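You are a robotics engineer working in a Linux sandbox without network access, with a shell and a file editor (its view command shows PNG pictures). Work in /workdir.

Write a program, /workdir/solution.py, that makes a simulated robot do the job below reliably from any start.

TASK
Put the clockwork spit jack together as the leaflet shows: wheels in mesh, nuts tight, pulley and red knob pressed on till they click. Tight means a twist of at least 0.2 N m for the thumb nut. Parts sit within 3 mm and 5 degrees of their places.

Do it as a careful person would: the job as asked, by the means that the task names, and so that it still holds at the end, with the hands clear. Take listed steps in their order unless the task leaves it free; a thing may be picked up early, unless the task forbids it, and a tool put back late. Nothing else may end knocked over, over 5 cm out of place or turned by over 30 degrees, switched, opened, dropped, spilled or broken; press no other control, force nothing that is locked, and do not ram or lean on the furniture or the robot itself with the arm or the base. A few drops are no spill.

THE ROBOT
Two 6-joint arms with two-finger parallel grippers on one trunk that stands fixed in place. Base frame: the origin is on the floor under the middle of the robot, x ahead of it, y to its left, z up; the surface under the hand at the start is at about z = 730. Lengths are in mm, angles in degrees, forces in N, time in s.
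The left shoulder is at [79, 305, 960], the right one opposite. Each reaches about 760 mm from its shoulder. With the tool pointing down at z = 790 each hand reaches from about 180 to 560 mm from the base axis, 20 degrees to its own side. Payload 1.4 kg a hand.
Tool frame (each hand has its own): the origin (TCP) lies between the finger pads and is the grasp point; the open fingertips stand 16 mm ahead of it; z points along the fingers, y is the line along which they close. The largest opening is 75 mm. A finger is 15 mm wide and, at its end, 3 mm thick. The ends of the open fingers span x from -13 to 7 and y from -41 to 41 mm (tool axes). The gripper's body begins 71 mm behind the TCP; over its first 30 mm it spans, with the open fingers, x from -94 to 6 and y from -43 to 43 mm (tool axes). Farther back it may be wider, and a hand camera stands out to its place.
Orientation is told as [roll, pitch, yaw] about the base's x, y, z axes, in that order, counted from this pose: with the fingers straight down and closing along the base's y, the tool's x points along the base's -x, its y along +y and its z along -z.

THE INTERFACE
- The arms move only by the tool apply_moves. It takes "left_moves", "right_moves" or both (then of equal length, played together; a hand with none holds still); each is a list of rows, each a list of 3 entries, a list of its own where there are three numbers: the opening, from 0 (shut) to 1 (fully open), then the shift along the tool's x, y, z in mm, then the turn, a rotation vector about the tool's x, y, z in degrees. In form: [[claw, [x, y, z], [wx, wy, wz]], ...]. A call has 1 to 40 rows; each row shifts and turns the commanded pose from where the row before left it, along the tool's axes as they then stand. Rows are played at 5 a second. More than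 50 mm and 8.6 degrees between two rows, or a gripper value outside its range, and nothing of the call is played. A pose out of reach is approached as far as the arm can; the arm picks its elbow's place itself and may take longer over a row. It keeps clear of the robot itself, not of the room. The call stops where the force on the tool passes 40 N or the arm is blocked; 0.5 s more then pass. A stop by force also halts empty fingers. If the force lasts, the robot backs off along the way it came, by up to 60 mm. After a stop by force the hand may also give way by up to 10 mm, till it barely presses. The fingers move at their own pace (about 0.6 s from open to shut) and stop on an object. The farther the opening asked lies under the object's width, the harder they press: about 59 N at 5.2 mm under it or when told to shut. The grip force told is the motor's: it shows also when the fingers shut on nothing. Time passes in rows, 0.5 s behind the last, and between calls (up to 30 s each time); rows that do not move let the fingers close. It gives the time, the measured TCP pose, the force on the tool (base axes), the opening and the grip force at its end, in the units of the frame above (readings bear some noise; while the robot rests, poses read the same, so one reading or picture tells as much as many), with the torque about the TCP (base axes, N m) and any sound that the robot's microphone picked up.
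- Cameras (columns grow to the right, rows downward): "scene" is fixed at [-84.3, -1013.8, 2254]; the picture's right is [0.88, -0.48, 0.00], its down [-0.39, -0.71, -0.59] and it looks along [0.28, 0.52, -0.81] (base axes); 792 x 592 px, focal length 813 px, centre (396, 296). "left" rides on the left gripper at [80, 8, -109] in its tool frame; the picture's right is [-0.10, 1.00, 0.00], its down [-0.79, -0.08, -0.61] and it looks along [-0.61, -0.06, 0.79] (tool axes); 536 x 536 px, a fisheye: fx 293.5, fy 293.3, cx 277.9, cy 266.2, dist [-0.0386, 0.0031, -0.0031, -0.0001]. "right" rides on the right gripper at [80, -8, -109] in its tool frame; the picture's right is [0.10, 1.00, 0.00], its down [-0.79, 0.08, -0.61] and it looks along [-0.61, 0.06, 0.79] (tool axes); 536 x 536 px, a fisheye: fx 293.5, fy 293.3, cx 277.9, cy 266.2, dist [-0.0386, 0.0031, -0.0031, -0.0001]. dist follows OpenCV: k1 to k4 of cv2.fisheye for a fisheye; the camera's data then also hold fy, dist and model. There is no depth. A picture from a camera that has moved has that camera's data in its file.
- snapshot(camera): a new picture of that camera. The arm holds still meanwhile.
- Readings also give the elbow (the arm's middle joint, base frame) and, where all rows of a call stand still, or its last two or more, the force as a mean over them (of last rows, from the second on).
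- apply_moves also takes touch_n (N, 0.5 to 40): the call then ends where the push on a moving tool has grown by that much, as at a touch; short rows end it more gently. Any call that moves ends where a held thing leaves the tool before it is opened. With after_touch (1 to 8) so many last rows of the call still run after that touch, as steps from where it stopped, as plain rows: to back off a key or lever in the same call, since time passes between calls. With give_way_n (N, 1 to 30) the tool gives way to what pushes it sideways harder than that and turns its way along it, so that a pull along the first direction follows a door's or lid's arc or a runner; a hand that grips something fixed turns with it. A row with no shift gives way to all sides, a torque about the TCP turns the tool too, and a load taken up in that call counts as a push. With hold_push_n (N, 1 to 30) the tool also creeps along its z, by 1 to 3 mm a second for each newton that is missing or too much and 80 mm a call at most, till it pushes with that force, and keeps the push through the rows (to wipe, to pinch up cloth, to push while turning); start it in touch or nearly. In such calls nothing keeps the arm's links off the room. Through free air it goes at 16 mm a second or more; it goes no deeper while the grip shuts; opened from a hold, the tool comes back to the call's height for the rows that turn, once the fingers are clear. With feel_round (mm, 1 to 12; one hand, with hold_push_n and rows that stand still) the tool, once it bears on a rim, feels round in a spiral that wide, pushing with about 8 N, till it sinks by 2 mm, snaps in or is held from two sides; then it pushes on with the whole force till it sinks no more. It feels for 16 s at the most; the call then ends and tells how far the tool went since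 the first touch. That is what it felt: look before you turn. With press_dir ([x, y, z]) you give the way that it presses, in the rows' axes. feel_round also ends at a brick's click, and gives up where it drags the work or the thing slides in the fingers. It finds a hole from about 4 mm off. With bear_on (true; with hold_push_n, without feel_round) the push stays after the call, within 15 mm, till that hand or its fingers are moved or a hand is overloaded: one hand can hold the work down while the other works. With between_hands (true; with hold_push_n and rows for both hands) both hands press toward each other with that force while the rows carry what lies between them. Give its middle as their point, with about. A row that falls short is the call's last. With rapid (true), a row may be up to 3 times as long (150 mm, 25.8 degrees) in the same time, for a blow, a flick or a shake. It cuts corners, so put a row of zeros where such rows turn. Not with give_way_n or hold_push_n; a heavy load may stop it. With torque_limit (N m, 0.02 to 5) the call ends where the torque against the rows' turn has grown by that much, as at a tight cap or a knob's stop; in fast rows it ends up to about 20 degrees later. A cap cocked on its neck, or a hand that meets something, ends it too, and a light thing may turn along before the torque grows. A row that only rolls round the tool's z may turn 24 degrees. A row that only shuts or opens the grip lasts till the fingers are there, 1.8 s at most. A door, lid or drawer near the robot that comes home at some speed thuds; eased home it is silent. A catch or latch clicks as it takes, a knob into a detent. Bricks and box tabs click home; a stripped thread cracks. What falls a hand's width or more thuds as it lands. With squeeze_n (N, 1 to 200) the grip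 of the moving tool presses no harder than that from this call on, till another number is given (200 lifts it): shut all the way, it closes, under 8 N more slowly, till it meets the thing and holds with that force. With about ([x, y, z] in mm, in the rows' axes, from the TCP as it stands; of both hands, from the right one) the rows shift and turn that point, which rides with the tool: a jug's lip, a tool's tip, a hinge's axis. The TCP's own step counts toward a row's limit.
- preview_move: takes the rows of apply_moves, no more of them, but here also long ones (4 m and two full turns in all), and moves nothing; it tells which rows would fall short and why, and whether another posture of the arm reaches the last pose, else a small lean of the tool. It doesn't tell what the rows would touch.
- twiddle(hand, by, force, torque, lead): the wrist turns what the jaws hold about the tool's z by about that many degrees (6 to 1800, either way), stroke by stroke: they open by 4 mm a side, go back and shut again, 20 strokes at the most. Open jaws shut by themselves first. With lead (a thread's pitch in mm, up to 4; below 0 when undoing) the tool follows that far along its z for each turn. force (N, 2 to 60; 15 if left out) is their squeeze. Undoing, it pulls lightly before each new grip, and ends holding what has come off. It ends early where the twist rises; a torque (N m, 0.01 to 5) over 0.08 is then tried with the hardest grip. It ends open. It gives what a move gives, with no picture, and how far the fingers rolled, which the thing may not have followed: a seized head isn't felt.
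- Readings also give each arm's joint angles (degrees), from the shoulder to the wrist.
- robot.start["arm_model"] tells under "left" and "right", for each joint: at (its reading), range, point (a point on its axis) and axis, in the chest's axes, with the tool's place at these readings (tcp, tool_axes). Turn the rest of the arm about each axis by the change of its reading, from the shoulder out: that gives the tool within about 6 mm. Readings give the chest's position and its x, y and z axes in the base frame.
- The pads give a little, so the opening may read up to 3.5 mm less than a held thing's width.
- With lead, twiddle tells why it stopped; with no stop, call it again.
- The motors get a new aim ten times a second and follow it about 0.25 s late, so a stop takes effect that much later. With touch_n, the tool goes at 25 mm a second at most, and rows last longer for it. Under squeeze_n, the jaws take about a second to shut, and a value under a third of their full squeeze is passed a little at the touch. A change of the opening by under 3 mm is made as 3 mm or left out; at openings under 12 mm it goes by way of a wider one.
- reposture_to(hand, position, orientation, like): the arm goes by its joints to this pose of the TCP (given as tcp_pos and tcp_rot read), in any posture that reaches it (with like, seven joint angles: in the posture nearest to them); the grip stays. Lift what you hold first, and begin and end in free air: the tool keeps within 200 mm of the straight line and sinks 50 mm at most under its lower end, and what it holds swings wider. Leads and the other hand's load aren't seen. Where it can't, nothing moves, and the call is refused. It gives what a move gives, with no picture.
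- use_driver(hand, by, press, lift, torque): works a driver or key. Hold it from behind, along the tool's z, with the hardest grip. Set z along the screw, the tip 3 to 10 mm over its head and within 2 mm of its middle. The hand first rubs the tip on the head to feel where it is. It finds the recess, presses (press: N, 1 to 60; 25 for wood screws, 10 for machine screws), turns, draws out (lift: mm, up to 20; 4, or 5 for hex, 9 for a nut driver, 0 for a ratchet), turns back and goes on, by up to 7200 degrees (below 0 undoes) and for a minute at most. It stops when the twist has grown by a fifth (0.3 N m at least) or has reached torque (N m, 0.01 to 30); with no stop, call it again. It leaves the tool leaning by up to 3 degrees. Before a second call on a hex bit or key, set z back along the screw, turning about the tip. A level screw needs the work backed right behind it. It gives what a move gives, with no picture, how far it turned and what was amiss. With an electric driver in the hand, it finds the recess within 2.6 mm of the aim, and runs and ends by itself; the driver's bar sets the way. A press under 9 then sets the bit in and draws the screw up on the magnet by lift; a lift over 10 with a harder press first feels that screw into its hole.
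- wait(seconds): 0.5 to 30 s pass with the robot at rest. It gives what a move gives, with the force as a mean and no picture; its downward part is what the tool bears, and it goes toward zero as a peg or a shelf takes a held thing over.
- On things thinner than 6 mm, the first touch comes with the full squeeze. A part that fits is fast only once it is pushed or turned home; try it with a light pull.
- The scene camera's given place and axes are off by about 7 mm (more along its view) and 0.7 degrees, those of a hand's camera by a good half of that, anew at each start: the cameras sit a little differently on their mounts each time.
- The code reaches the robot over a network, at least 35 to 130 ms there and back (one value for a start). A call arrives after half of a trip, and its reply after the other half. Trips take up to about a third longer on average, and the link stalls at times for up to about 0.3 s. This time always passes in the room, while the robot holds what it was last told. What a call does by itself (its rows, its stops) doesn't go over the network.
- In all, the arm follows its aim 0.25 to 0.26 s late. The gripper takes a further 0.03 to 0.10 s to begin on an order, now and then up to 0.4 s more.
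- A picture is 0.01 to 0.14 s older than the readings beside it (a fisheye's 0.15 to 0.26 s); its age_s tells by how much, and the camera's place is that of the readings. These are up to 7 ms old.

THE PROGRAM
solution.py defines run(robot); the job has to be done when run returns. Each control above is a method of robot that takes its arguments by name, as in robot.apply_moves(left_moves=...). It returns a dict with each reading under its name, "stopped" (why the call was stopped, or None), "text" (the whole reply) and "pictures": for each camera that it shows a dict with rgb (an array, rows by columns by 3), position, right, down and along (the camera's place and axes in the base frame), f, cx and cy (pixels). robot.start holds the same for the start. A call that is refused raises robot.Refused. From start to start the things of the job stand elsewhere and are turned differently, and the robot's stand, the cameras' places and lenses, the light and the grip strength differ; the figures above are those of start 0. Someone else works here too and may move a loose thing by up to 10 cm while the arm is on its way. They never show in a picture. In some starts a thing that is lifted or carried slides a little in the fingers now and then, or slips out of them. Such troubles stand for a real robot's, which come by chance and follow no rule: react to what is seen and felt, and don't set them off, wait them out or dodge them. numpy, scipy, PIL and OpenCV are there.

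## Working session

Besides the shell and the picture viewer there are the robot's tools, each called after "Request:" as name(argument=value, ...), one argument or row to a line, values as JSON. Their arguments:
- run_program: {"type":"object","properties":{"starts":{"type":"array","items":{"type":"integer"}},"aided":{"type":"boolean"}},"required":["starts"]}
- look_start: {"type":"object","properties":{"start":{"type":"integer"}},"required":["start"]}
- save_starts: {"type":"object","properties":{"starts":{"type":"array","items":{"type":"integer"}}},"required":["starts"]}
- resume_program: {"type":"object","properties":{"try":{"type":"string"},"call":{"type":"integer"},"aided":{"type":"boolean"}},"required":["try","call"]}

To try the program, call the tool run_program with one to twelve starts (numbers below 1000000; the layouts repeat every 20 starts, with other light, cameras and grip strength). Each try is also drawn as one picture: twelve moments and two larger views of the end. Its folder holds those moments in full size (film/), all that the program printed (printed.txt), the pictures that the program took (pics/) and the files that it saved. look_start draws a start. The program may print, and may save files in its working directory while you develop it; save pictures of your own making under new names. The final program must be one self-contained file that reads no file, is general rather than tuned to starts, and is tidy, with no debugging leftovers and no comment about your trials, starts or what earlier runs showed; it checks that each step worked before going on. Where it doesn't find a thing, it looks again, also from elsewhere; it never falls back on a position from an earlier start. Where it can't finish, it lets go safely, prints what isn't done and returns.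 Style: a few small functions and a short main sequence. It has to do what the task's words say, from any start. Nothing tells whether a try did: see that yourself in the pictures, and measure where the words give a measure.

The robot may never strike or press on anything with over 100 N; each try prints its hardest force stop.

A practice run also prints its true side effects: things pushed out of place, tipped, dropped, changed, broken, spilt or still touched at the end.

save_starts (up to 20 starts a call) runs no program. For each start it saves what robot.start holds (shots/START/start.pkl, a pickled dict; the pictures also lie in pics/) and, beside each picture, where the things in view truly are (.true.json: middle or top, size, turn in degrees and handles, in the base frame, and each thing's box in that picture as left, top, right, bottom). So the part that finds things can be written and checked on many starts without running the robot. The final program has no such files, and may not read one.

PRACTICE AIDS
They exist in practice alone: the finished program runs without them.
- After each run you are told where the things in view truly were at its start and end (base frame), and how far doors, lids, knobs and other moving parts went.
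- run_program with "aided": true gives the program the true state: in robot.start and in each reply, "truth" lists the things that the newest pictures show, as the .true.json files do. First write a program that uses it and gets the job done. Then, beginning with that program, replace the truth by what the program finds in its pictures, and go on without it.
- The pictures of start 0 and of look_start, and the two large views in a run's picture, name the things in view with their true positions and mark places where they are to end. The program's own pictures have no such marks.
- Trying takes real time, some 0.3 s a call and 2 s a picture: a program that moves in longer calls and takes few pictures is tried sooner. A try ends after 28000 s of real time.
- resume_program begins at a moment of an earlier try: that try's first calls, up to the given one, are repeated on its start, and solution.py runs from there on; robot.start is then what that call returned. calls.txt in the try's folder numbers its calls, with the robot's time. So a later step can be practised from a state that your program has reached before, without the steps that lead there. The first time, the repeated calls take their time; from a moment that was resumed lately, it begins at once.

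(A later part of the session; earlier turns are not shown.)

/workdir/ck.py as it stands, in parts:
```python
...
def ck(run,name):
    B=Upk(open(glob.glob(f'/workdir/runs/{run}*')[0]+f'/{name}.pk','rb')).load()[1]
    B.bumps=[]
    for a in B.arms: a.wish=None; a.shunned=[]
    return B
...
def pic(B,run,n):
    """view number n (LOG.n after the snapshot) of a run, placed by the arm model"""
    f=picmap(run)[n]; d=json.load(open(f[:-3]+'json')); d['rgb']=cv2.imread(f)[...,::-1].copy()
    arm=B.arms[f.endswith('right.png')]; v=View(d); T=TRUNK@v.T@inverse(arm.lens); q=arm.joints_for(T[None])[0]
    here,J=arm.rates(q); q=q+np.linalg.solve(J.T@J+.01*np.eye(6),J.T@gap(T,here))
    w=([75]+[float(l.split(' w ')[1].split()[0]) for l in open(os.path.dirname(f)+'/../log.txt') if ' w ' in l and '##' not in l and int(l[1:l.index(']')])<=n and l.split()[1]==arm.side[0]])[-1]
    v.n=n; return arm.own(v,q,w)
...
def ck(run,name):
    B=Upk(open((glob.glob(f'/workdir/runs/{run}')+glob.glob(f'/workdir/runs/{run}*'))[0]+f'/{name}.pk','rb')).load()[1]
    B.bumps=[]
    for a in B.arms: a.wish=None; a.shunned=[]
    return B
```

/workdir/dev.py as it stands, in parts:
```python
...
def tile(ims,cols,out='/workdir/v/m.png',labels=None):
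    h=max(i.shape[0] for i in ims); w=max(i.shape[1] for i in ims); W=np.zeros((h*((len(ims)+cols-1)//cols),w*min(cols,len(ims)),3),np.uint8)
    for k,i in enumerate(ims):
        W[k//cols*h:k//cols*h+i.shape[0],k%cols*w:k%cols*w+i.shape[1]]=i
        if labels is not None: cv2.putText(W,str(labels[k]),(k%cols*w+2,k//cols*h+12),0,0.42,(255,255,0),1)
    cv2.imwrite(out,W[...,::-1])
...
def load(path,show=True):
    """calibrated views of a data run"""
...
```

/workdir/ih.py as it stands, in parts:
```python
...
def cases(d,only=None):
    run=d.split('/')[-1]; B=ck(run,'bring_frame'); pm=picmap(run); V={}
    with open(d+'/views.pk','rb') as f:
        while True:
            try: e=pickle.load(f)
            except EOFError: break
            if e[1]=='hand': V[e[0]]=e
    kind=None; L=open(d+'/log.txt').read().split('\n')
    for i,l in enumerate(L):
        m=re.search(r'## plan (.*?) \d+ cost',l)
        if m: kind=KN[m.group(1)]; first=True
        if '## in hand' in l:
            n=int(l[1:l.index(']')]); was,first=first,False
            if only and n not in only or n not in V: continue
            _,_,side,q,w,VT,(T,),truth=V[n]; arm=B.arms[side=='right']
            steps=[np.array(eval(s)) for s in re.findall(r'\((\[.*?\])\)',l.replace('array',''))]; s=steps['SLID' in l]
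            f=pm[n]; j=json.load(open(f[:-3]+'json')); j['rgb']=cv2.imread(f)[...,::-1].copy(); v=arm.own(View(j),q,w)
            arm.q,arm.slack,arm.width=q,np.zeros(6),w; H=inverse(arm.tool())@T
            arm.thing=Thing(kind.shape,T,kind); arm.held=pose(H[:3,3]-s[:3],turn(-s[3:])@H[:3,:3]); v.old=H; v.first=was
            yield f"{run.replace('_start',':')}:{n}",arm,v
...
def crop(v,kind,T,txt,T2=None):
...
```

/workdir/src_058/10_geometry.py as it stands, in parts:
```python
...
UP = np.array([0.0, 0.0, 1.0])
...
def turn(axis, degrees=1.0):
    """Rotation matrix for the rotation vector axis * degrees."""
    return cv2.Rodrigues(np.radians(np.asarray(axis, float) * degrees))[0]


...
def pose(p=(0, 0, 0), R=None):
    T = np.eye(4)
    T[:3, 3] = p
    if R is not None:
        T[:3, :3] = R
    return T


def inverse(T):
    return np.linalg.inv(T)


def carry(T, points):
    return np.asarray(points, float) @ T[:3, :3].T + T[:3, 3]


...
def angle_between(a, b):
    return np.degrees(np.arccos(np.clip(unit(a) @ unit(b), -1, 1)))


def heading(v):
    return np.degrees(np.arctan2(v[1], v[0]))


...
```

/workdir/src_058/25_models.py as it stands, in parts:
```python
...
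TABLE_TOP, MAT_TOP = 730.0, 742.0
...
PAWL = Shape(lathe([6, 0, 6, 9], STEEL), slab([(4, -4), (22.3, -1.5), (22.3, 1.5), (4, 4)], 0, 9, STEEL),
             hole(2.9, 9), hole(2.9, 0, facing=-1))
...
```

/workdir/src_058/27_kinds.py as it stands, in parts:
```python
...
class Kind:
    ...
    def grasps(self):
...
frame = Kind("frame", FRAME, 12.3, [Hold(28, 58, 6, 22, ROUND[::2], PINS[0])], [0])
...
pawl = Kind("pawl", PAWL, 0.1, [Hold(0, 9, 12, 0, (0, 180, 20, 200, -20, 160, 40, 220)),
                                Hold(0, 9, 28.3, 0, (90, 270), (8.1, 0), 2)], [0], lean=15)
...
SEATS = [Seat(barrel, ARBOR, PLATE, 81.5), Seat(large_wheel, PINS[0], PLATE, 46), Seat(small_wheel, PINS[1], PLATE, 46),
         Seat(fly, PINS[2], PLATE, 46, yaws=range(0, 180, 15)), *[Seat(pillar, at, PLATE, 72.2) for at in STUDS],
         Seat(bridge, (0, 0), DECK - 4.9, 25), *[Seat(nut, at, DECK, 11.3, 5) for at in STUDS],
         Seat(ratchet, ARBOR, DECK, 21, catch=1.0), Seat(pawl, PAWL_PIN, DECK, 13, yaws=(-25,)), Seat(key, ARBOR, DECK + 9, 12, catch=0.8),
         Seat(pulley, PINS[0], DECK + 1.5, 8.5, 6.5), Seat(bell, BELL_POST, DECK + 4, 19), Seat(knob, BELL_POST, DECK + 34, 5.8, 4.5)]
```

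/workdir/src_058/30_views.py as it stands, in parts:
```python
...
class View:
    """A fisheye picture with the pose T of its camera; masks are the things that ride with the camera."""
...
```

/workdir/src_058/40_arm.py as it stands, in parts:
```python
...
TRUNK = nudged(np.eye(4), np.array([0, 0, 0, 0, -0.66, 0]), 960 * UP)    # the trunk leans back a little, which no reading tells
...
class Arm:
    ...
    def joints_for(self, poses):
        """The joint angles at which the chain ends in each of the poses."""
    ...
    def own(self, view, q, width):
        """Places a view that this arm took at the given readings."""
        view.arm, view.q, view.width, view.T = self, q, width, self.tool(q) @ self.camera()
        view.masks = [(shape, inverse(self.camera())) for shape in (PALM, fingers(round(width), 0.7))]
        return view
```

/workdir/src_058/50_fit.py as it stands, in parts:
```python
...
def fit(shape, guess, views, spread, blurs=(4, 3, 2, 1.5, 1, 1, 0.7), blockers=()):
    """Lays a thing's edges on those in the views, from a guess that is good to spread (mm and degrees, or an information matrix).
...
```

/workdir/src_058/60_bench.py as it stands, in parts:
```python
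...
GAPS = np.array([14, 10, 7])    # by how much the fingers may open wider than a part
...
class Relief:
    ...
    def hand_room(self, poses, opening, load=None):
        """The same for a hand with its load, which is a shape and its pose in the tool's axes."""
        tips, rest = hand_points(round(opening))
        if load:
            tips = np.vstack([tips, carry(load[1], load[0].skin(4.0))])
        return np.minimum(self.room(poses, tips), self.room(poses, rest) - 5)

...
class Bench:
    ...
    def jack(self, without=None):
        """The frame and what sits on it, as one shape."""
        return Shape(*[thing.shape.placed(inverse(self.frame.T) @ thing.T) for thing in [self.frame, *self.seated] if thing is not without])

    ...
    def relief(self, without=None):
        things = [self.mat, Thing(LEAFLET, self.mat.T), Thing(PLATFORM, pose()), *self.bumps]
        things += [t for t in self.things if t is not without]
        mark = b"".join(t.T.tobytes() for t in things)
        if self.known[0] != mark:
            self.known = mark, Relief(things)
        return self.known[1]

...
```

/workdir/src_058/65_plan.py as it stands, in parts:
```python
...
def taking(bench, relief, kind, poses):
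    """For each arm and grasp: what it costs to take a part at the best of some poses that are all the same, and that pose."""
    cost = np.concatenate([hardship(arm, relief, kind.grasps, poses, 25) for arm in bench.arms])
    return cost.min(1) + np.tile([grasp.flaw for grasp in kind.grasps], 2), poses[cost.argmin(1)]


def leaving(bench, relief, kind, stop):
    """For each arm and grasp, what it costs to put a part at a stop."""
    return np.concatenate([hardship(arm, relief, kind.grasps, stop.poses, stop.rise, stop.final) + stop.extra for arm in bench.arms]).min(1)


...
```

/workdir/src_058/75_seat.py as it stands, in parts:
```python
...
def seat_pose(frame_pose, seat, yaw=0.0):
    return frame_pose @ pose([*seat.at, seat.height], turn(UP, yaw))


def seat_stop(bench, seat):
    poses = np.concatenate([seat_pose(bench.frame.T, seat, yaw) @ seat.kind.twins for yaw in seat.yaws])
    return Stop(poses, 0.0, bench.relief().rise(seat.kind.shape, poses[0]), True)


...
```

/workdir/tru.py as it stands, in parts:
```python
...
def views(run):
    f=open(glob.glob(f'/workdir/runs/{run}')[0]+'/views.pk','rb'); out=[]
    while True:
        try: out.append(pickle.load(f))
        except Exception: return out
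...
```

View /workdir/v/z.png

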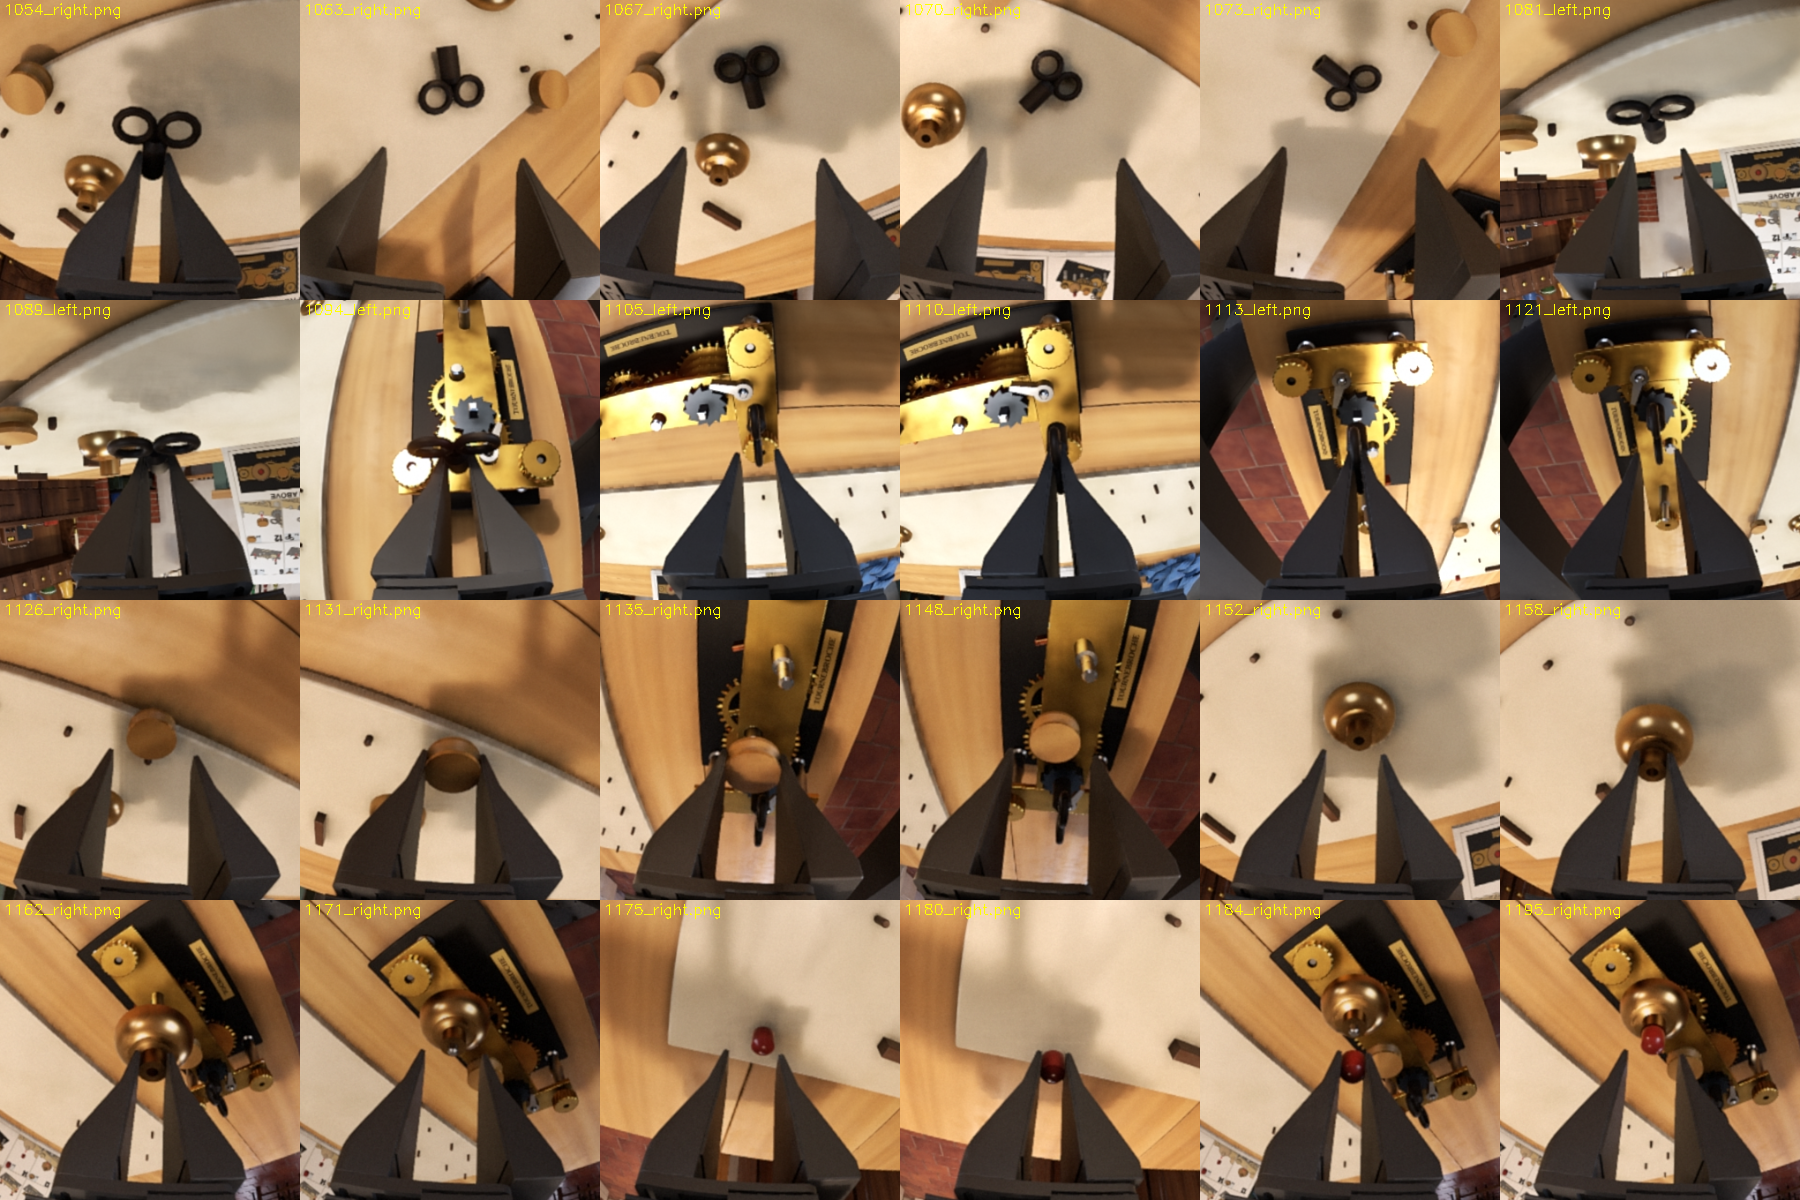

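```bash
cd /workdir; export OMP_NUM_THREADS=1 OPENBLAS_NUM_THREADS=1; grep -n "ARBOR\b.*=" src/25_models.py | head -2; grep -n "^def fit" -A28 src/50_fit*; cat > _d.py <<'E'
from ih import *
import dev,sys,time
dev.say=lambda *a:0
B=ck('056_start78','s12'); jack=B.jack()
ims=[];lab=[]
for n in (1009,1022,1094,1105,1110,1113,1121):
    f=f'runs/058_start211/pics/{n}_left.png'; d=json.load(open(f[:-3]+'json')); d['rgb']=cv2.imread(f)[...,::-1].copy()
    v=View(d); arm=B.arms[0]; T0=v.T.copy(); T=TRUNK@v.T@inverse(arm.lens); q=arm.joints_for(T[None])[0]
    v=arm.own(v,q,12); v.T=inverse(TRUNK)@TRUNK@T0
    best=None
    for dx,dy in product((-25,0,25),repeat=2):
        g=pose([310+dx,dy,TABLE_TOP],turn(UP,-90))
        r=fit(jack,g,[v],np.array([12,12,12,3,3,4]),(12,8,6,4,3,2,1.5,1,1,.7,.7))
        if best is None or r[1]>best[1]: best=r
    F=best[0]; home=seat_pose(F,SEATS[12],-25); bodies=[(jack,F)]
    res=[]
    for yaw in (-8,0,8):
        for sp in (3,10):
            T,share,_=fit(PAWL,home@pose(R=turn(UP,yaw)),[v],np.array([.7,.7,1.5,.7,.7,sp]),(2,1.5,1,.7),bodies)
            res.append((round(share,2),round(heading((inverse(F)@T)[:3,0]),1)))
    print(n,round(best[1],2),res,flush=True)
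    ims.append(crop(v,carry(home,PAWL.middle),30,6,[(PAWL,home),(jack,F)])); lab.append(n)
tile(ims,4,labels=lab)
E
timeout 250 python3 _d.py
```

```text
8:ARBOR, PINS = (-52.9, 0.0), [(-12.8, 9.0), (18.3, -6.9), (46.9, 5.0)]
13:              lathe([4, 12.4, 4, 74.5], STEEL, ARBOR, sides=12), block(ARBOR[0] - 3, ARBOR[0] + 3, -3, 3, 74.5, 94.4, STEEL))
3:def fit(shape, guess, views, spread, blurs=(4, 3, 2, 1.5, 1, 1, 0.7), blockers=()):
4-    """Lays a thing's edges on those in the views, from a guess that is good to spread (mm and degrees, or an information matrix).
5-
6-    Gives the pose, the share of its edges that were found, and the information on the pose."""
7-    T, trust = guess, np.diag(1 / np.square(spread)) if np.ndim(spread) == 1 else spread
8-    for blur in blurs:
9-        H, g, found, count = (sum(x) for x in zip(*[v.pull(shape, T, blockers, blur) for v in views]))
10-        T = nudged(T, np.linalg.solve(H + trust, g + trust @ gap(guess, T)))
11-    return T, found / max(count, 20), H
12-
13-
14-def trust_about(T, about, spread):
15-    """The information on a pose T whose doubts are given at another pose, in the axes of that one."""
16-    A = np.kron(np.eye(2), about[:3, :3].T) @ lever(about[:3, 3] - T[:3, 3])
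17-    return A.T / np.square(spread) @ A
18-
19-
20-def top_view(view, low, high, z, size):
21-    """The picture as it lies on a level plane, with x along rows and y along columns; and the plane's points."""
22-    grid = np.stack(np.meshgrid(np.arange(low[0], high[0], size), np.arange(low[1], high[1], size), [z], indexing="ij"), -1)[:, :, 0]
23-    return sample(view.rgb, view.project(grid)), grid
1009 0.5 [(np.float64(0.07), np.float64(-32.1)), (np.float64(0.09), np.float64(-32.9)), (np.float64(0.1), np.float64(-27.2)), (np.float64(0.1), np.float64(-29.2)), (np.float64(0.09), np.float64(-17.5)), (np.float64(0.09), np.float64(-18.4))]Traceback (most recent call last):
  File "/workdir/_d.py", line 22, in <module>
    ims.append(crop(v,carry(home,PAWL.middle),30,6,[(PAWL,home),(jack,F)])); lab.append(n)
               ~~~~^^^^^^^^^^^^^^^^^^^^^^^^^^^^^^^^^^^^^^^^^^^^^^^^^^^^^^^
  File "/workdir/ih.py", line 27, in crop
    c=carry(T,kind.shape.middle); half=kind.shape.radius+20; z=unit(c-v.eye); x=unit(np.cross(v.T[:3,1],z)); y=np.cross(z,x); sc=110/half
              ^^^^^^^^^^^^^^^^^
AttributeError: 'tuple' object has no attribute 'middle'
```

View /workdir/v/m.png

```text
The path /workdir/v/m.png does not exist. Please provide a valid path.
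```

```bash
cd /workdir; export OMP_NUM_THREADS=1 OPENBLAS_NUM_THREADS=1; sed -i 's/ims.append(crop(/ims.append(dev.crop(/; s/res.append((round(share,2),round(heading((inverse(F)@T)\[:3,0\]),1)))/res.append((round(float(share),2),round(float(heading((inverse(F)@T)[:3,0])),1)))/' _d.py; timeout 250 python3 _d.py
```

```text
1009 0.5 [(0.07, -32.1), (0.09, -32.9), (0.1, -27.2), (0.1, -29.2), (0.09, -17.5), (0.09, -18.4)]
1022 0.48 [(0.37, -30.2), (0.47, -24.8), (0.49, -24.5), (0.49, -24.3), (0.35, -21.6), (0.48, -24.2)]
1094 0.62 [(0.38, -34.1), (0.38, -34.5), (0.43, -24.1), (0.44, -23.8), (0.35, -20.0), (0.45, -23.7)]
1105 0.44 [(0.42, -32.3), (0.42, -32.1), (0.59, -20.5), (0.64, -19.1), (0.69, -18.6), (0.69, -18.9)]
1110 0.44 [(0.42, -33.2), (0.43, -33.3), (0.61, -20.1), (0.7, -19.2), (0.68, -18.6), (0.71, -19.0)]
1113 0.56 [(0.23, -33.8), (0.22, -34.2), (0.41, -20.9), (0.48, -19.6), (0.46, -18.7), (0.47, -19.3)]
1121 0.55 [(0.25, -32.7), (0.25, -31.8), (0.47, -21.0), (0.48, -19.8), (0.5, -18.8), (0.49, -19.3)]
```

View /workdir/v/m.png

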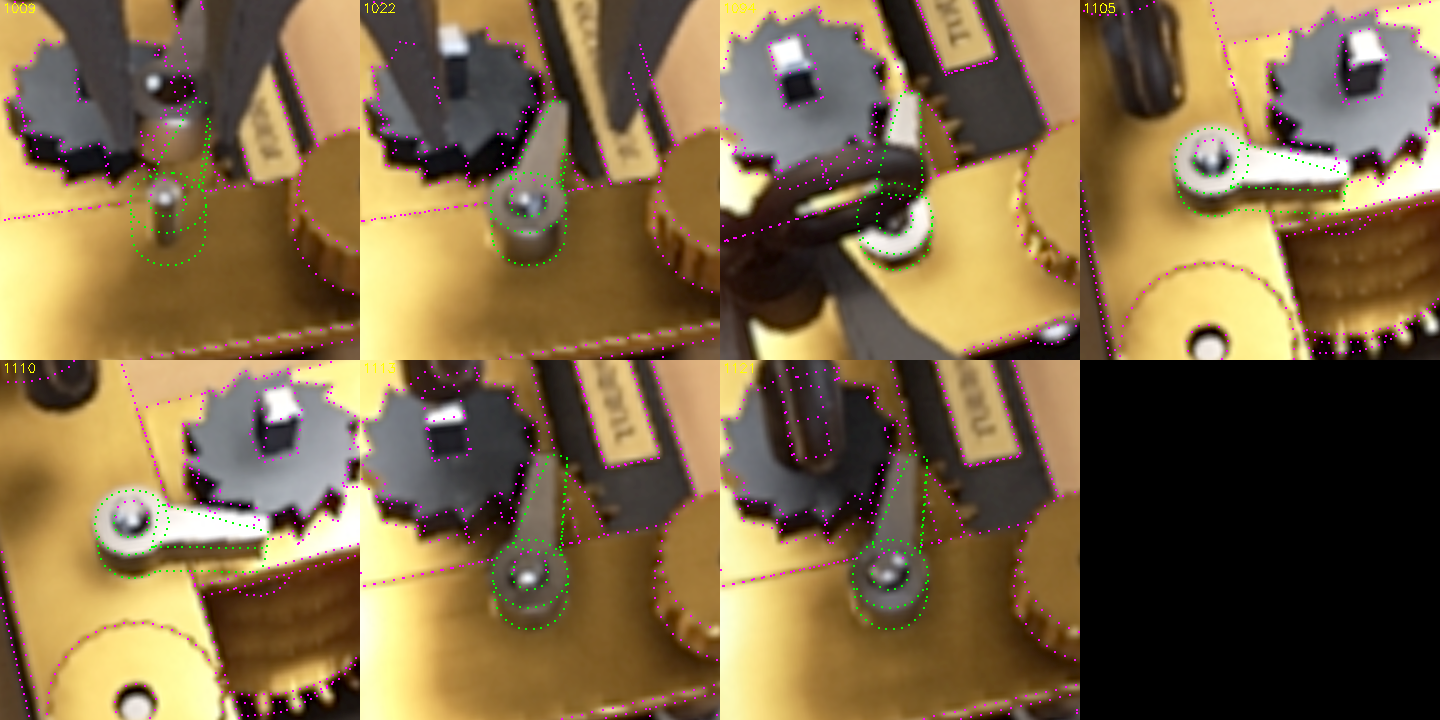

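```bash
cd /workdir; export OMP_NUM_THREADS=1 OPENBLAS_NUM_THREADS=1; cat > _d.py <<'E'
from ck import *
import re
for d in sorted(glob.glob('runs/05[1-6]_*')):
    try: B=ck(d.split('/')[-1],'s13')
    except Exception as e: continue
    V={}
    with open(d+'/views.pk','rb') as f:
        while True:
            try: e=pickle.load(f)
            except EOFError: break
            if e[1]=='hand': V[e[0]]=e
    L=open(d+'/log.txt').read().split('\n'); on=False; out=[]; last=None
    for l in L:
        if '=====' in l: on=' s13' in l
        if on and '## in hand' in l: last=int(l[1:l.index(']')])
        if on and '## plan' in l: out.append(l.split('## plan')[1].replace(' key ','').replace('cost ',''))
        if on and '## down' in l and last in V:
            T=V[last][6][0]; out.append('->%s %s'%(V[last][2][0],(inverse(B.frame.T)@T)[:2,3].round().astype(int).tolist()))
    print(d[5:],round(heading(B.frame.T[:3,0])),' | '.join(out))
E
python3 _d.py; cat dry.py; grep -n "^STUDS" src/25_models.py
```

```text
051_start48 -90 0 1.3 0.3 1
051_start50 -91 0 1.3 0.3 1
051_start52 -91 0 1.3 0.3 1
051_start53 -88 0 1.3 0.4 1
051_start61 -92 0 1.5 0.7 1
051_start91 -90 99 2.1 25.5 85 | 101 10.8 10.3 85 | 0 1.4 0.2 1
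052_start55 89 0 1.2 0.2 1 | 0 1.8 0.3 1
052_start56 -149 0 1.7 4.1 1
052_start57 -89 0 1.2 0.7 1
052_start62 -88 0 1.2 0.3 1
052_start63 -89 0 1.3 0.3 1
055_start64 -89 0 1.4 0.3 1
055_start65 -91 0 1.2 0.3 1
055_start69 -91 0 1.3 0.3 1
055_start76 -88 0 1.3 0.3 1
055_start80 -89 0 1.3 0.3 1
056_start111 -90 103 2.5 25.0 85 | 100 8.2 11.6 85 | 0 1.3 0.2 1
056_start72 -91 0 1.2 0.3 1
056_start78 -86 101 2.4 27.2 85 | 81 6.9 41.7 85 | 99 2.0 25.0 85 | 83 7.0 41.8 85 | 99 2.0 25.1 85 | 100 12.0 10.4 85 | 0 1.3 0.2 1
056_start83 -89 0 1.4 0.3 1
056_start87 -91 0 1.5 0.3 1
056_start94 -97 101 2.4 26.3 85 | 101 7.4 10.4 85 | 0 1.4 0.2 1
"""planner dry run on stored stock"""
from dev import *
import dev,time,sys
def dry(n):
    A,V,F,M,th=cached(n); B=Bench.__new__(Bench); B.arms=list(A.values()); B.mat=Thing(MAT_SHAPE,M); B.frame=Thing(FRAME,F,frame); B.known=(None,None); B.lost={}; B.in_vain=0
    B.things=[B.frame]+[Thing(K[k].shape,T,K[k]) for k,T in pickle.load(open(f'v/S{n}.pkl','rb')) if k!='frame']
    for t in B.things: t.T=raised(t.T,max(0,TABLE_TOP-carry(t.T,t.shape.corners)[:,2].min()))
    out=[]; t0=time.time()
    def fetch(choose,goal):
        txt=''
        for it in range(5):
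            thing=choose(); tilt=round(angle_between(thing.T[:3,2],UP))
            arm,grasp,stops=plan(B,thing,goal)
            c=hardship(arm,B.relief(),[grasp],thing.T[None],25)[0,0]
            B.things.remove(thing); arm.thing,arm.held,arm.width=thing,inverse(grasp.T),grasp.width-1
            stop,end=next_stop(B,arm,stops); c2=hardship(arm,B.relief(),[grasp],end[None],stop.rise,stop.final)[0,0]
            txt+=f"T{tilt}{arm.side[0]}:{c:.0f}/{c2:.0f}{'^'*int(not stop.final and end[2,3]>790)} "
            arm.thing=None; thing.T=end if stop.final or not upright(end,thing.kind.lean+1) else level(end,carry(end,thing.shape.corners)[:,2].min()); B.things.append(thing)
            if stop is goal:
                if it or c+c2>5: out.append(thing.kind.name+' '+txt)
                return thing
        raise Stuck('no end '+txt)
    site=choose_site(B); out.append(f'site {site[:2,3]}')
    try:
        while thing:=in_the_way(B,site):
            stops=list(rests(B,thing,free_spots(B,thing),False))
            aside=Stop(np.concatenate([s.poses for s in stops]),np.concatenate([s.extra for s in stops]),25,False)
            out.append('aside '+thing.kind.name); fetch(lambda:thing,aside)
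        yaws = np.arange(0, 360, 15); poses = np.array([site @ pose(R=turn(UP, yaw)) for yaw in yaws])
        free = (B.relief(B.frame).room(poses, FRAME.skin(6.0)) > 4) | (yaws % 180 == 0)
        goal = Stop(poses[free], np.where(yaws % 180, 3 * REGRASP + np.abs(wrap(yaws, 180)) / 10, yaws / 90)[free], 45, False)
        for _ in range(3):
            if min(frame.apart(B.frame.T, T) @ np.array([1, 4]) for T in poses[::12]) > 40: fetch(lambda:B.frame,goal); out.append(f'yaw {heading(B.frame.T[:3,0]):.0f}')
    except Stuck as e: out.append('STUCK '+str(e)); B.frame.T=site
    for seat in SEATS:
        try:
            thing=fetch(lambda:part_for(B,seat),seat_stop(B,seat)); thing.seat=seat
            if seat.kind is nut:
                L=max(len(sweep(B,a,thing)) for a in B.arms)
                if L<20: out.append(f'sweep {L}')
        except Stuck as e:
            out.append('STUCK '+str(e))
            for a in B.arms: a.thing=None
    print(n,f'{time.time()-t0:.0f}s',' | '.join(out),flush=True)
for n in map(int,sys.argv[1:]): dry(n)
7:STUDS = [(-88.0, 40.0), (-88.0, -40.0), (90.0, 0.0)]
```

```bash
cd /workdir; cat t/x.py; cat t/common.py; cat build.py; ls -d runs/057*; head -5 runs/057*/log.txt; grep "=====" runs/057*/log.txt; grep -c . runs/057*/calls.txt; grep "=====" runs/056_start78/log.txt | tail -6; cat src/40_arm* | grep -n "def relax" -A14;  cat src/40_arm* | grep -n "def grip" -A16; cat src/60_bench* | sed -n 80,200p
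```

```text
def run(robot):
    resume(robot,'/workdir/runs/056_start78/s13.pk',14)
import pickle,time,sys,io,glob,traceback,os,resource
np.set_printoptions(precision=1,suppress=True,linewidth=220,legacy='1.25')
cv2.setNumThreads(1)
G=globals()
class Rec:
    def __init__(s,robot,n=0): s.r=robot; s.start=robot.start; s.Refused=robot.Refused; s.n=n; s.f=open('log.txt','w',buffering=1); s.truth=robot.start.get('truth') or []; G['LOG']=s; s.clock=0
    def say(s,*a): print(f'[{s.n}]',*a,file=s.f)
    def __getattr__(s,name):
        def call(**k):
            try: r=getattr(s.r,name)(**k)
            except s.Refused as e: s.say('!! REFUSED',name,str(e)[:200]); raise
            s.n+=name!='preview_move'
            if r.get('truth'): s.truth=r['truth']
            if name!='snapshot':
                side=k.get('hand') or ('left' if 'left_moves' in k else 'right'); o={a:b for a,b in k.items() if 'moves' not in a} if name!='reposture_to' else 'anchor'; s.clock=r.get('clock')
                extra=[l for l in r['text'].split('\n') if l and 'joints allow' not in l and 'stops so far' not in l and not l.startswith(('left_','right_','clock','chest','truth'))]
                s.say(side[0],len(k.get(side+'_moves',[])),o or '',r.get(side+'_tcp_pos'),'F',r.get(side+'_wrist_force'),'M',r.get(side+'_torque'),'w',r.get(side+'_gripper_width'),r.get(side+'_gripper_force'),'!! '*bool(extra)+' | '.join(extra)[:300])
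            return r
        return call
def say(*a): LOG.say('##',*a)
class Pk(pickle.Pickler):
    def persistent_id(s,o):
        if isinstance(o,(Rec,)): return 'LOG'
        if isinstance(o,Seat): return ('seat',SEATS.index(o))
        if isinstance(o,(type,Shape,Kind)):
            for k,v in G.items():
                if v is o: return k
class Upk(pickle.Unpickler):
    def persistent_load(s,k): return SEATS[k[1]] if isinstance(k,tuple) else G[k]
def keep(name,o):
    o.known=(None,None)
    pass
    Pk(open(f'{name}.pk','wb')).dump((LOG.n,o)); say('=====',name,'clock',LOG.clock,'cpu',round(time.process_time()),'MB',resource.getrusage(0).ru_maxrss//1024,time.strftime('%H:%M'))
def back(robot,path):
    Rec(robot); LOG.n,o=Upk(open(path,'rb')).load()
    o.in_vain=0; o.bumps=getattr(o,"bumps",[])
    for a in o.arms: a.wish=None; a.shunned=[]
    for t in o.things: t.clicked=getattr(t,"clicked",False)
    return o
def snap(v,c,half,things,name):
    c=np.array(c,float); z=unit(c-v.eye); x=unit(np.cross(z,UP)) if abs(z[2])<0.97 else unit(np.cross(v.T[:3,1],z)); y=np.cross(z,x); scale=150/half
    a,b=np.meshgrid((np.arange(300)-150)/scale,(np.arange(300)-150)/scale); im=cv2.remap(v.rgb,v.project(c+a[...,None]*x+b[...,None]*y).astype(np.float32),None,cv2.INTER_CUBIC)
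    im=(255*(im/255)**.65).astype(np.uint8); L=np.linalg.norm(c-v.eye)
    for k,(s,T) in enumerate(things):
        for p in v.trace(s,T,[t for j,t in enumerate(things) if j!=k],2.5)[0]-v.eye:
            u=int(round(p@x/(p@z)*L*scale+150)); w=int(round(p@y/(p@z)*L*scale+150))
            if 0<=u<299 and 0<=w<299: im[w:w+1+(half<60),u:u+1+(half<60)]=[(0,255,0),(255,0,255),(0,255,255),(255,0,0)][k%4]
    cv2.putText(im,f'{LOG.n} {name}',(2,14),0,.5,(255,255,0),1); cv2.imwrite(f'x{LOG.n:04d}_{name.split()[0]}.jpg',im[...,::-1])
    with open('views.pk','ab') as f: pickle.dump((LOG.n,name,v.arm.side,v.q,v.width,v.T,[T for s,T in things],LOG.truth),f)
_persist=persist
def persist(bench,step,*a):
    keep('s%d'%SEATS.index(a[0]) if a else step.__name__,bench); return _persist(bench,step,*a)
_run=run
def run(robot):
    try: _run(Rec(robot))
    except Exception: say('CRASH',traceback.format_exc()); raise
    say('===== finished',LOG.clock,round(time.process_time()),time.strftime('%H:%M'))
def resume(robot,path,last=17):
    B=back(robot,path); name=os.path.basename(path)[:-3]; first=int(name[1:]) if name[0]=='s' else 0
    try:
        if name=='bring_frame': persist(B,bring_frame)
        for seat in SEATS[first:last]: persist(B,fill,seat)
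        keep('s%d'%last,B)
    except Exception: say('CRASH',traceback.format_exc()); raise
    for a in B.arms: B.park(a)
_follow=Arm.follow
def follow_logged(s,path,claw=None,free=False,**o):
    q0,j0,lead0,bias0,aim0=s.q.copy(),s.joints.copy(),s.lead.copy(),s.bias.copy(),s.aim.copy()
    r=_follow(s,path,claw,free,**o)
    with open('arm.pk','ab') as f: pickle.dump((LOG.n,s.side,free,bool(r),q0,j0,lead0,bias0,aim0,np.array(path[-8:]),len(path),s.aim,s.lead,s.q,s.joints,s.thing and s.thing.kind.name,s.force,s.torque),f)
    return r
Arm.follow=follow_logged
#!/usr/bin/env python3
"""build.py [test.py ...] : concatenates src (and tests) into solution.py; with no test, the debug lines are stripped"""
import glob,sys,re
parts=[open(f).read().strip('\n') for f in sorted(glob.glob('/workdir/src/*.py'))]
if len(sys.argv)==1: parts=['\n'.join(l for l in p.split('\n') if not re.match(r'\s*(say|snap)\(',l)) for p in parts]
parts+=[open(f).read() for f in sys.argv[1:]]
text='\n\n\n'.join(parts)+'\n'; compile(text,'solution.py','exec')
open('/workdir/solution.py','w').write(text)
runs/057_start78
[883] ## ===== s13 clock 0 cpu 1 MB 87 13:40
[884] r 0 anchor [303.2, 45.9, 848.7] F [-0.6, 0.1, -0.7] M [0.0, -0.02, 0.0] w 27.1 0.0 
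[885] r 40  [485.8, -445.5, 855.3] F [-4.0, 2.4, -0.3] M [-0.01, -0.05, 0.03] w 75.0 0.0 
[886] r 17  [442.7, -566.8, 784.1] F [-0.2, 0.4, -0.4] M [0.0, 0.01, 0.02] w 75.0 0.1 
[888] r 0 anchor [443.1, -567.0, 783.3] F [2.0, -2.1, -0.2] M [0.06, 0.03, 0.0] w 75.0 0.1 
[883] ## ===== s13 clock 0 cpu 1 MB 87 13:40
[1034] ## ===== s14 clock 2255.2 cpu 31 MB 379 13:43
1036
[861] ## ===== s12 clock 1893.4 cpu 124 MB 425 13:07
[883] ## ===== s13 clock 1936.0 cpu 126 MB 425 13:07
[1103] ## ===== s14 clock 2396.4 cpu 170 MB 432 13:12
[1130] ## ===== s15 clock 2445.6 cpu 173 MB 432 13:12
[1180] ## ===== s16 clock 2557.8 cpu 180 MB 432 13:14
[1208] ## ===== finished 2603.7 183 13:14
204:    def relax(self):
205-        """Stops pushing on whatever the hand touches."""
206-        self.push, self.lead = 0.0, np.zeros(6)
207-        self.follow([self.joints])
208-
209-    def grip(self, opening, **options):
210-        """Sets the fingers' opening (mm) with the arm at rest."""
211-        self.play([self.aim], float(np.clip(opening / 75, 0, 1)), **options)
212-
213-    def look(self):
214-        return self.own(View(self.robot.snapshot(camera=self.side)["pictures"][self.side]), self.joints, self.width)
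215-
216-    def own(self, view, q, width):
217-        """Places a view that this arm took at the given readings."""
218-        view.arm, view.q, view.width, view.T = self, q, width, self.tool(q) @ self.camera()
209:    def grip(self, opening, **options):
210-        """Sets the fingers' opening (mm) with the arm at rest."""
211-        self.play([self.aim], float(np.clip(opening / 75, 0, 1)), **options)
212-
213-    def look(self):
214-        return self.own(View(self.robot.snapshot(camera=self.side)["pictures"][self.side]), self.joints, self.width)
215-
216-    def own(self, view, q, width):
217-        """Places a view that this arm took at the given readings."""
218-        view.arm, view.q, view.width, view.T = self, q, width, self.tool(q) @ self.camera()
219-        view.masks = [(shape, inverse(self.camera())) for shape in (PALM, fingers(round(width), 0.7))]
220-        return view

@cache
def hand_points(opening):
    """Close-set points on the fingers' ends, and wide-set ones on the rest of the hand."""
    backs = [np.linspace([-26, side * (opening / 2 + 4), -12.6], [-92, side * (opening / 2 + 12), -62], 10) for side in (1, -1)]
    fine, coarse = fingers(opening).skin(3.5), np.vstack([fingers(opening).skin(9.0), WRIST.skin(16.0), *backs])
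    return fine[fine[:, 2] > -14], coarse[(coarse[:, 2] < -14) & (coarse[:, 2] > -200)]


def footing(T, point):
    """How far a point lies outside the frame's plate, with the frame at T."""
    return np.linalg.norm(np.maximum(np.abs(carry(inverse(T), point)[:2]) - FRAME.corners.max(0)[:2], 0))


def eased(arm, T, drawn=1):
    """T, or where the arm can't reach it the nearest pose that leans outward and, unless told not to, is drawn in."""
    outward = unit((T[:3, 3] - arm.base) * [1, 1, 0])
    tries = np.array([nudged(T, np.r_[-k * drawn * outward, np.cross(outward, UP) * k / 2]) for k in range(0, 80, 4)])
    return tries[np.argmax(arm.ease(tries) > 1)]


class Bench:
    """The robot's picture of the table."""

    def __init__(self, robot):
        self.arms = [Arm(robot, "left"), Arm(robot, "right")]
        self.mat, self.frame = Thing(MAT_SHAPE, pose([490, 0, MAT_TOP])), Thing(FRAME, None, frame)
        self.things, self.known = [Thing(UNSEEN, pose())], (None, None)
        self.lost, self.in_vain = {}, 0    # where a part of each kind went missing, and how many searches have failed
        self.bumps = []                    # things that were met and haven't been looked at yet

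    @property
    def seated(self):
        return [thing for thing in self.things if thing.seat]

    @property
    def loose(self):
        return [thing for thing in self.things if not thing.seat and thing is not self.frame]

    @property
    def missing(self):
        """The kinds of which not all parts have been found."""
        needed, found = [seat.kind for seat in SEATS], [thing.kind for thing in self.things]
        return [kind for kind in dict.fromkeys(needed) if found.count(kind) < needed.count(kind)]

    def bodies_near(self, point, without=None, reach=110):
        return [t.body for t in self.things if t is not without and np.linalg.norm(t.middle - point) < reach + t.shape.radius]

    def floors(self, point):
        """The heights of what a part may rest on there."""
        if footing(self.frame.T, point) == 0:
            relief, around = self.relief(), point + list(product(range(-12, 13, 4), range(-12, 13, 4), [0]))
            tops, counts = np.unique(np.round(relief.tops[0][relief.cells(around)] / 5) * 5, return_counts=True)
            return list(tops[np.argsort(-counts)[:4]])
        outside = (np.abs(carry(inverse(self.mat.T), point)[:2]) - MAT_SHAPE.corners.max(0)[:2]).max()
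        return [MAT_TOP] * int(outside < 20) + [TABLE_TOP] * int(outside > -30)

    def jack(self, without=None):
        """The frame and what sits on it, as one shape."""
        return Shape(*[thing.shape.placed(inverse(self.frame.T) @ thing.T) for thing in [self.frame, *self.seated] if thing is not without])

    def move_jack(self, T):
        shift = T @ inverse(self.frame.T)
        for thing in [self.frame, *self.seated]:
            thing.T = shift @ thing.T

    def relief(self, without=None):
        things = [self.mat, Thing(LEAFLET, self.mat.T), Thing(PLATFORM, pose()), *self.bumps]
        things += [t for t in self.things if t is not without]
        mark = b"".join(t.T.tobytes() for t in things)
        if self.known[0] != mark:
            self.known = mark, Relief(things)
        return self.known[1]

    def route(self, arm, goal, opening):
        """A free path of joint angles to the goal: straight if it is near, else over the top."""
        relief, ends = self.relief(), np.array([arm.tool(), goal])
        outline = np.vstack([fingers(75).corners, *([carry(arm.held, arm.thing.shape.corners)] if arm.thing else [])])
        safe, tight = SAFE_HEIGHT * (np.linalg.norm(gap(*ends)[:2]) > 50), relief.hand_room(ends, opening, arm.load) - 1.0
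        perch, best = pose(arm.base + [330, 0, 40], leaning(0, 25)), (-np.inf, None)
        stride = STRIDE * (1 + (arm.thing.kind.weight / 12 if arm.thing else 0))
        for between, height in product(([], [perch]), (safe, 840, 870, 900, 930, 970)):
            try:
                over = [eased(arm, raised(T, max(0, height - carry(T, outline)[:, 2].min()))) for T in ends]
                stops = [arm.joints, *arm.line(over[0], start=ends[0])][:1 if over[0][2, 3] < ends[0, 2, 3] + 1 else None]
                stops += [arm.solve(T) for T in between + over[1:]]
                stops += arm.line(goal, start=over[1]) if over[1][2, 3] > goal[2, 3] + 1 else []
            except Stuck:
                continue
            path = [q for a, b in zip(stops, stops[1:]) for q in np.linspace(a, b, int(np.abs(b - a) @ stride) + 2)[1:]]
            poses = np.array([arm.tool(q) for a, b in zip(stops[:1] + path, path) for q in ((2 * a + b) / 3, (a + 2 * b) / 3, b)])
            aside = np.linalg.norm((poses[:, None] - ends)[:, :, :2] * [40, 40, 40, 1], axis=(2, 3))
            room = relief.hand_room(poses, opening, arm.load)
            spare = (room - np.minimum((tight + 0.3 * aside).min(1), 14)).min()    # only near its ends may the way be as tight as they are
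            if spare >= 0:
                return path
            if room.min() >= min(*tight, 2):
                best = max(best, (spare, path), key=lambda pair: pair[0])
        say('route', tight, round(best[0], 1))
        if best[1] is None:
            raise Stuck("there is no free way for the hand")
        return best[1]

    def travel(self, arm, goal, opening=None):
        arm.bias = 0.3 * arm.bias
        arm.anchor()
        for rise in 0, 30, 60:
            if rise:
                say('TROUBLE travel', gap(arm.tool(), goal))
                arm.relax()
                arm.move(eased(arm, raised(arm.tool(), rise)), 10)
            path = self.route(arm, goal, max(arm.width, opening or 0))
            if arm.thing is self.frame:    # in one call, since a stretched arm that pauses under this load counts as blocked
                path = path[::-(len(path) // 33 + 1)][::-1]
            arm.follow(path + path[-1:] * 3, None if opening is None else opening / 75, free=True)
            if np.linalg.norm(gap(arm.tool(), goal) * [1, 1, 1, 3, 3, 3]) < 25:
                return
        raise Stuck("the arm doesn't get to its place")

    def park(self, arm):
        """Takes a hand out of the other's way, if it isn't there."""
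```

```bash
cd /workdir; export OMP_NUM_THREADS=1 OPENBLAS_NUM_THREADS=1; cat > _d.py <<'E'
from ck import *
import dev
dev.say=lambda *a:0
for run in ('056_start78','056_start94','056_start111','052_start55','052_start56'):
  for name in ('s14','s16'):
    B=ck(run,name); seat=SEATS[12]; th=[t for t in B.seated if t.kind is pawl][0]; out=[]
    for yaw in (-19,-33,-50):
        th.T=seat_pose(B.frame.T,seat,yaw); goal=seat_stop(B,seat)
        first,_=taking(B,B.relief(),pawl,th.T@pawl.twins); on=leaving(B,B.relief(without=th),pawl,goal); i=np.argmin(first+on); g=pawl.grasps[i%len(pawl.grasps)]
        out.append(f'{first[i]:.1f}+{on[i]:.1f} w{g.width} az{heading(g.T[:3,1])-90:.0f} p{angle_between(g.T[:3,2],-UP):.0f} room {B.relief().hand_room((th.T@g.T)[None],g.width+GAPS[0])[0]:.1f} rise {goal.rise:.0f}')
    print(run,name,' | '.join(out),flush=True)
E
python3 _d.py; sed -n 1,56p src/60_bench*; sed -n 200,240p src/60_bench*
```

```text
056_start78 s14 8.8+11.8 w12 az20 p50 room 0.0 rise 51 | 5.8+11.8 w12 az20 p50 room 1.0 rise 51 | 5.8+16.5 w12 az40 p50 room 1.0 rise 51
056_start78 s16 6.0+16.2 w12 az20 p60 room 1.0 rise 51 | 8.7+12.3 w12 az40 p40 room 0.0 rise 51 | 5.8+16.5 w12 az40 p50 room 1.0 rise 51
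056_start94 s14 5.7+10.8 w12 az20 p50 room 1.0 rise 51 | 5.8+10.8 w12 az20 p50 room 1.0 rise 51 | 5.8+16.3 w12 az40 p50 room 1.0 rise 51
056_start94 s16 6.9+10.8 w12 az20 p50 room 0.6 rise 21 | 8.8+10.8 w12 az20 p50 room 0.0 rise 21 | 5.8+16.3 w12 az40 p50 room 1.0 rise 21
056_start111 s14 7.0+11.8 w12 az20 p50 room 0.6 rise 51 | 8.7+11.8 w12 az20 p50 room 0.0 rise 51 | 5.7+14.9 w12 az40 p50 room 1.0 rise 51
056_start111 s16 7.0+11.8 w12 az20 p50 room 0.6 rise 21 | 8.7+11.8 w12 az20 p50 room 0.0 rise 21 | 8.7+14.9 w12 az40 p50 room 0.0 rise 21
052_start55 s14 6.9+11.8 w12 az20 p50 room 0.6 rise 21 | 10.8+8.9 w12 az-140 p10 room -0.2 rise 21 | 5.8+14.8 w12 az40 p50 room 1.0 rise 21
052_start55 s16 5.7+11.8 w12 az20 p50 room 1.0 rise 50 | 10.1+10.3 w12 az-140 p10 room 0.0 rise 50 | 5.8+16.3 w12 az40 p50 room 1.0 rise 50
052_start56 s14 5.2+8.8 w12 az-160 p10 room 1.0 rise 21 | 5.2+12.5 w28.3 az90 p40 room 1.8 rise 21 | 5.5+12.5 w28.3 az90 p40 room 1.8 rise 21
052_start56 s16 5.2+8.7 w12 az-160 p10 room 1.0 rise 21 | 7.0+7.2 w28.3 az90 p30 room 1.8 rise 21 | 7.1+7.2 w28.3 az90 p30 room 1.8 rise 21
# ---------------------------------------------------------------- what stands where, and ways round it

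STRIDE = np.array([0.22, 0.22, 0.2, 0.16, 0.14, 0.13])    # rows for each degree of a joint
SAFE_HEIGHT = 822    # over any loose part
GAPS = np.array([14, 10, 7])    # by how much the fingers may open wider than a part


class Thing:
    def __init__(self, shape, T, kind=None):
        self.shape, self.T, self.kind, self.seat, self.sure = shape, T, kind, None, False
        self.clicked, self.origin = False, None    # origin is where it last lay off the jack

    @property
    def middle(self):
        return carry(self.T, self.shape.middle)

    @property
    def bottom(self):
        return carry(self.T, self.shape.corners)[:, 2].min()

    @property
    def top(self):
        return carry(self.T, self.shape.corners)[:, 2].max()

    @property
    def body(self):
        return self.shape, self.T


class Relief:
    """The height of whatever stands on each square millimetre of the table, also as if all things were fatter."""
    FAT, LOW, SIZE = np.array([0, 1, 2, 3, 5, 8, 12, 20], np.float32), np.array([150, -800]), np.array([750, 1600])

    def __init__(self, things):
        top = np.full(self.SIZE, TABLE_TOP, np.float32)
        for thing in things:
            points = carry(thing.T, thing.shape.skin(1.0 if thing.shape.radius < 200 else 2.0))
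            np.maximum.at(top.reshape(-1), self.cells(points), points[:, 2])
        top, self.tops = cv2.morphologyEx(top, cv2.MORPH_CLOSE, np.ones((5, 5))), []
        for grown in range(int(self.FAT[-1]) + 1):
            self.tops += [top.reshape(-1)] * (grown in self.FAT)
            top = cv2.dilate(top, cv2.getStructuringElement(cv2.MORPH_RECT if grown % 5 in (1, 3) else cv2.MORPH_CROSS, (3, 3)))

    def cells(self, points):
        i, j = (np.clip(points[..., k] - (self.LOW[k] - 0.5), 0, self.SIZE[k] - 1).astype(np.int32) for k in (0, 1))
        return i * self.SIZE[1] + j

    def room(self, poses, points):
        """How far the points keep off everything, at each of the poses."""
        rooms = []
        for part in np.array_split(poses.astype(np.float32), len(poses) // 200 + 1):
            placed = carry_all(part, points.astype(np.float32))
            cells = self.cells(placed)
            rooms.append(np.max([np.minimum((placed[..., 2] - top[cells]).min(1), fat) for top, fat in zip(self.tops, self.FAT)], 0))
        return np.concatenate(rooms)

        """Takes a hand out of the other's way, if it isn't there."""
        side = np.sign(arm.base[1])
        goal = pose([300, side * 470, 930], leaning(side * 20, 10))
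        if np.linalg.norm(gap(arm.tool(), goal)) > 30:
            self.travel(arm, goal)

    def go(self, arm, goal, opening=None):
        """Takes a hand to the goal through free air."""
        self.park(self.arms[arm is self.arms[0]])
        self.travel(arm, goal, opening)

    def look_at(self, arm, target, offset, roll=0):
        """A list with a picture of the target, taken as near as can be to the place that lies off it by offset; empty if there is none."""
        inward, poses, costs = unit((arm.base - target) * [1, 1, 0]), [], []
        for pull, rise, twist, aside in product(range(0, 161, 40), (0, 40, 80), range(-120, 121, 30), (5, 20, 35)):
            eye = target + offset + pull * inward + rise * UP
            R = leaning(heading(-inward) + twist, 0)
            R = swing(R @ turn([0, 1, 0], aside - 36)[:, 2], unit(target - eye)) @ R
            poses.append(pose(eye - R @ arm.lens[:3, 3], R))
            costs.append(pull + 1.5 * rise + abs(aside - 20) + abs(twist - roll) / 3)
        poses, ease = np.array(poses), arm.ease(np.array(poses))
        order = [k for k in np.argsort(costs + 400 / np.maximum(ease, 1)) if ease[k] > 6][:60]
        for T in poses[order][self.relief().hand_room(poses[order], 75) > 11][:5] if order else []:
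            with suppress(Stuck):
                self.go(arm, T, opening=75)
                return [arm.look()]
        return []
```

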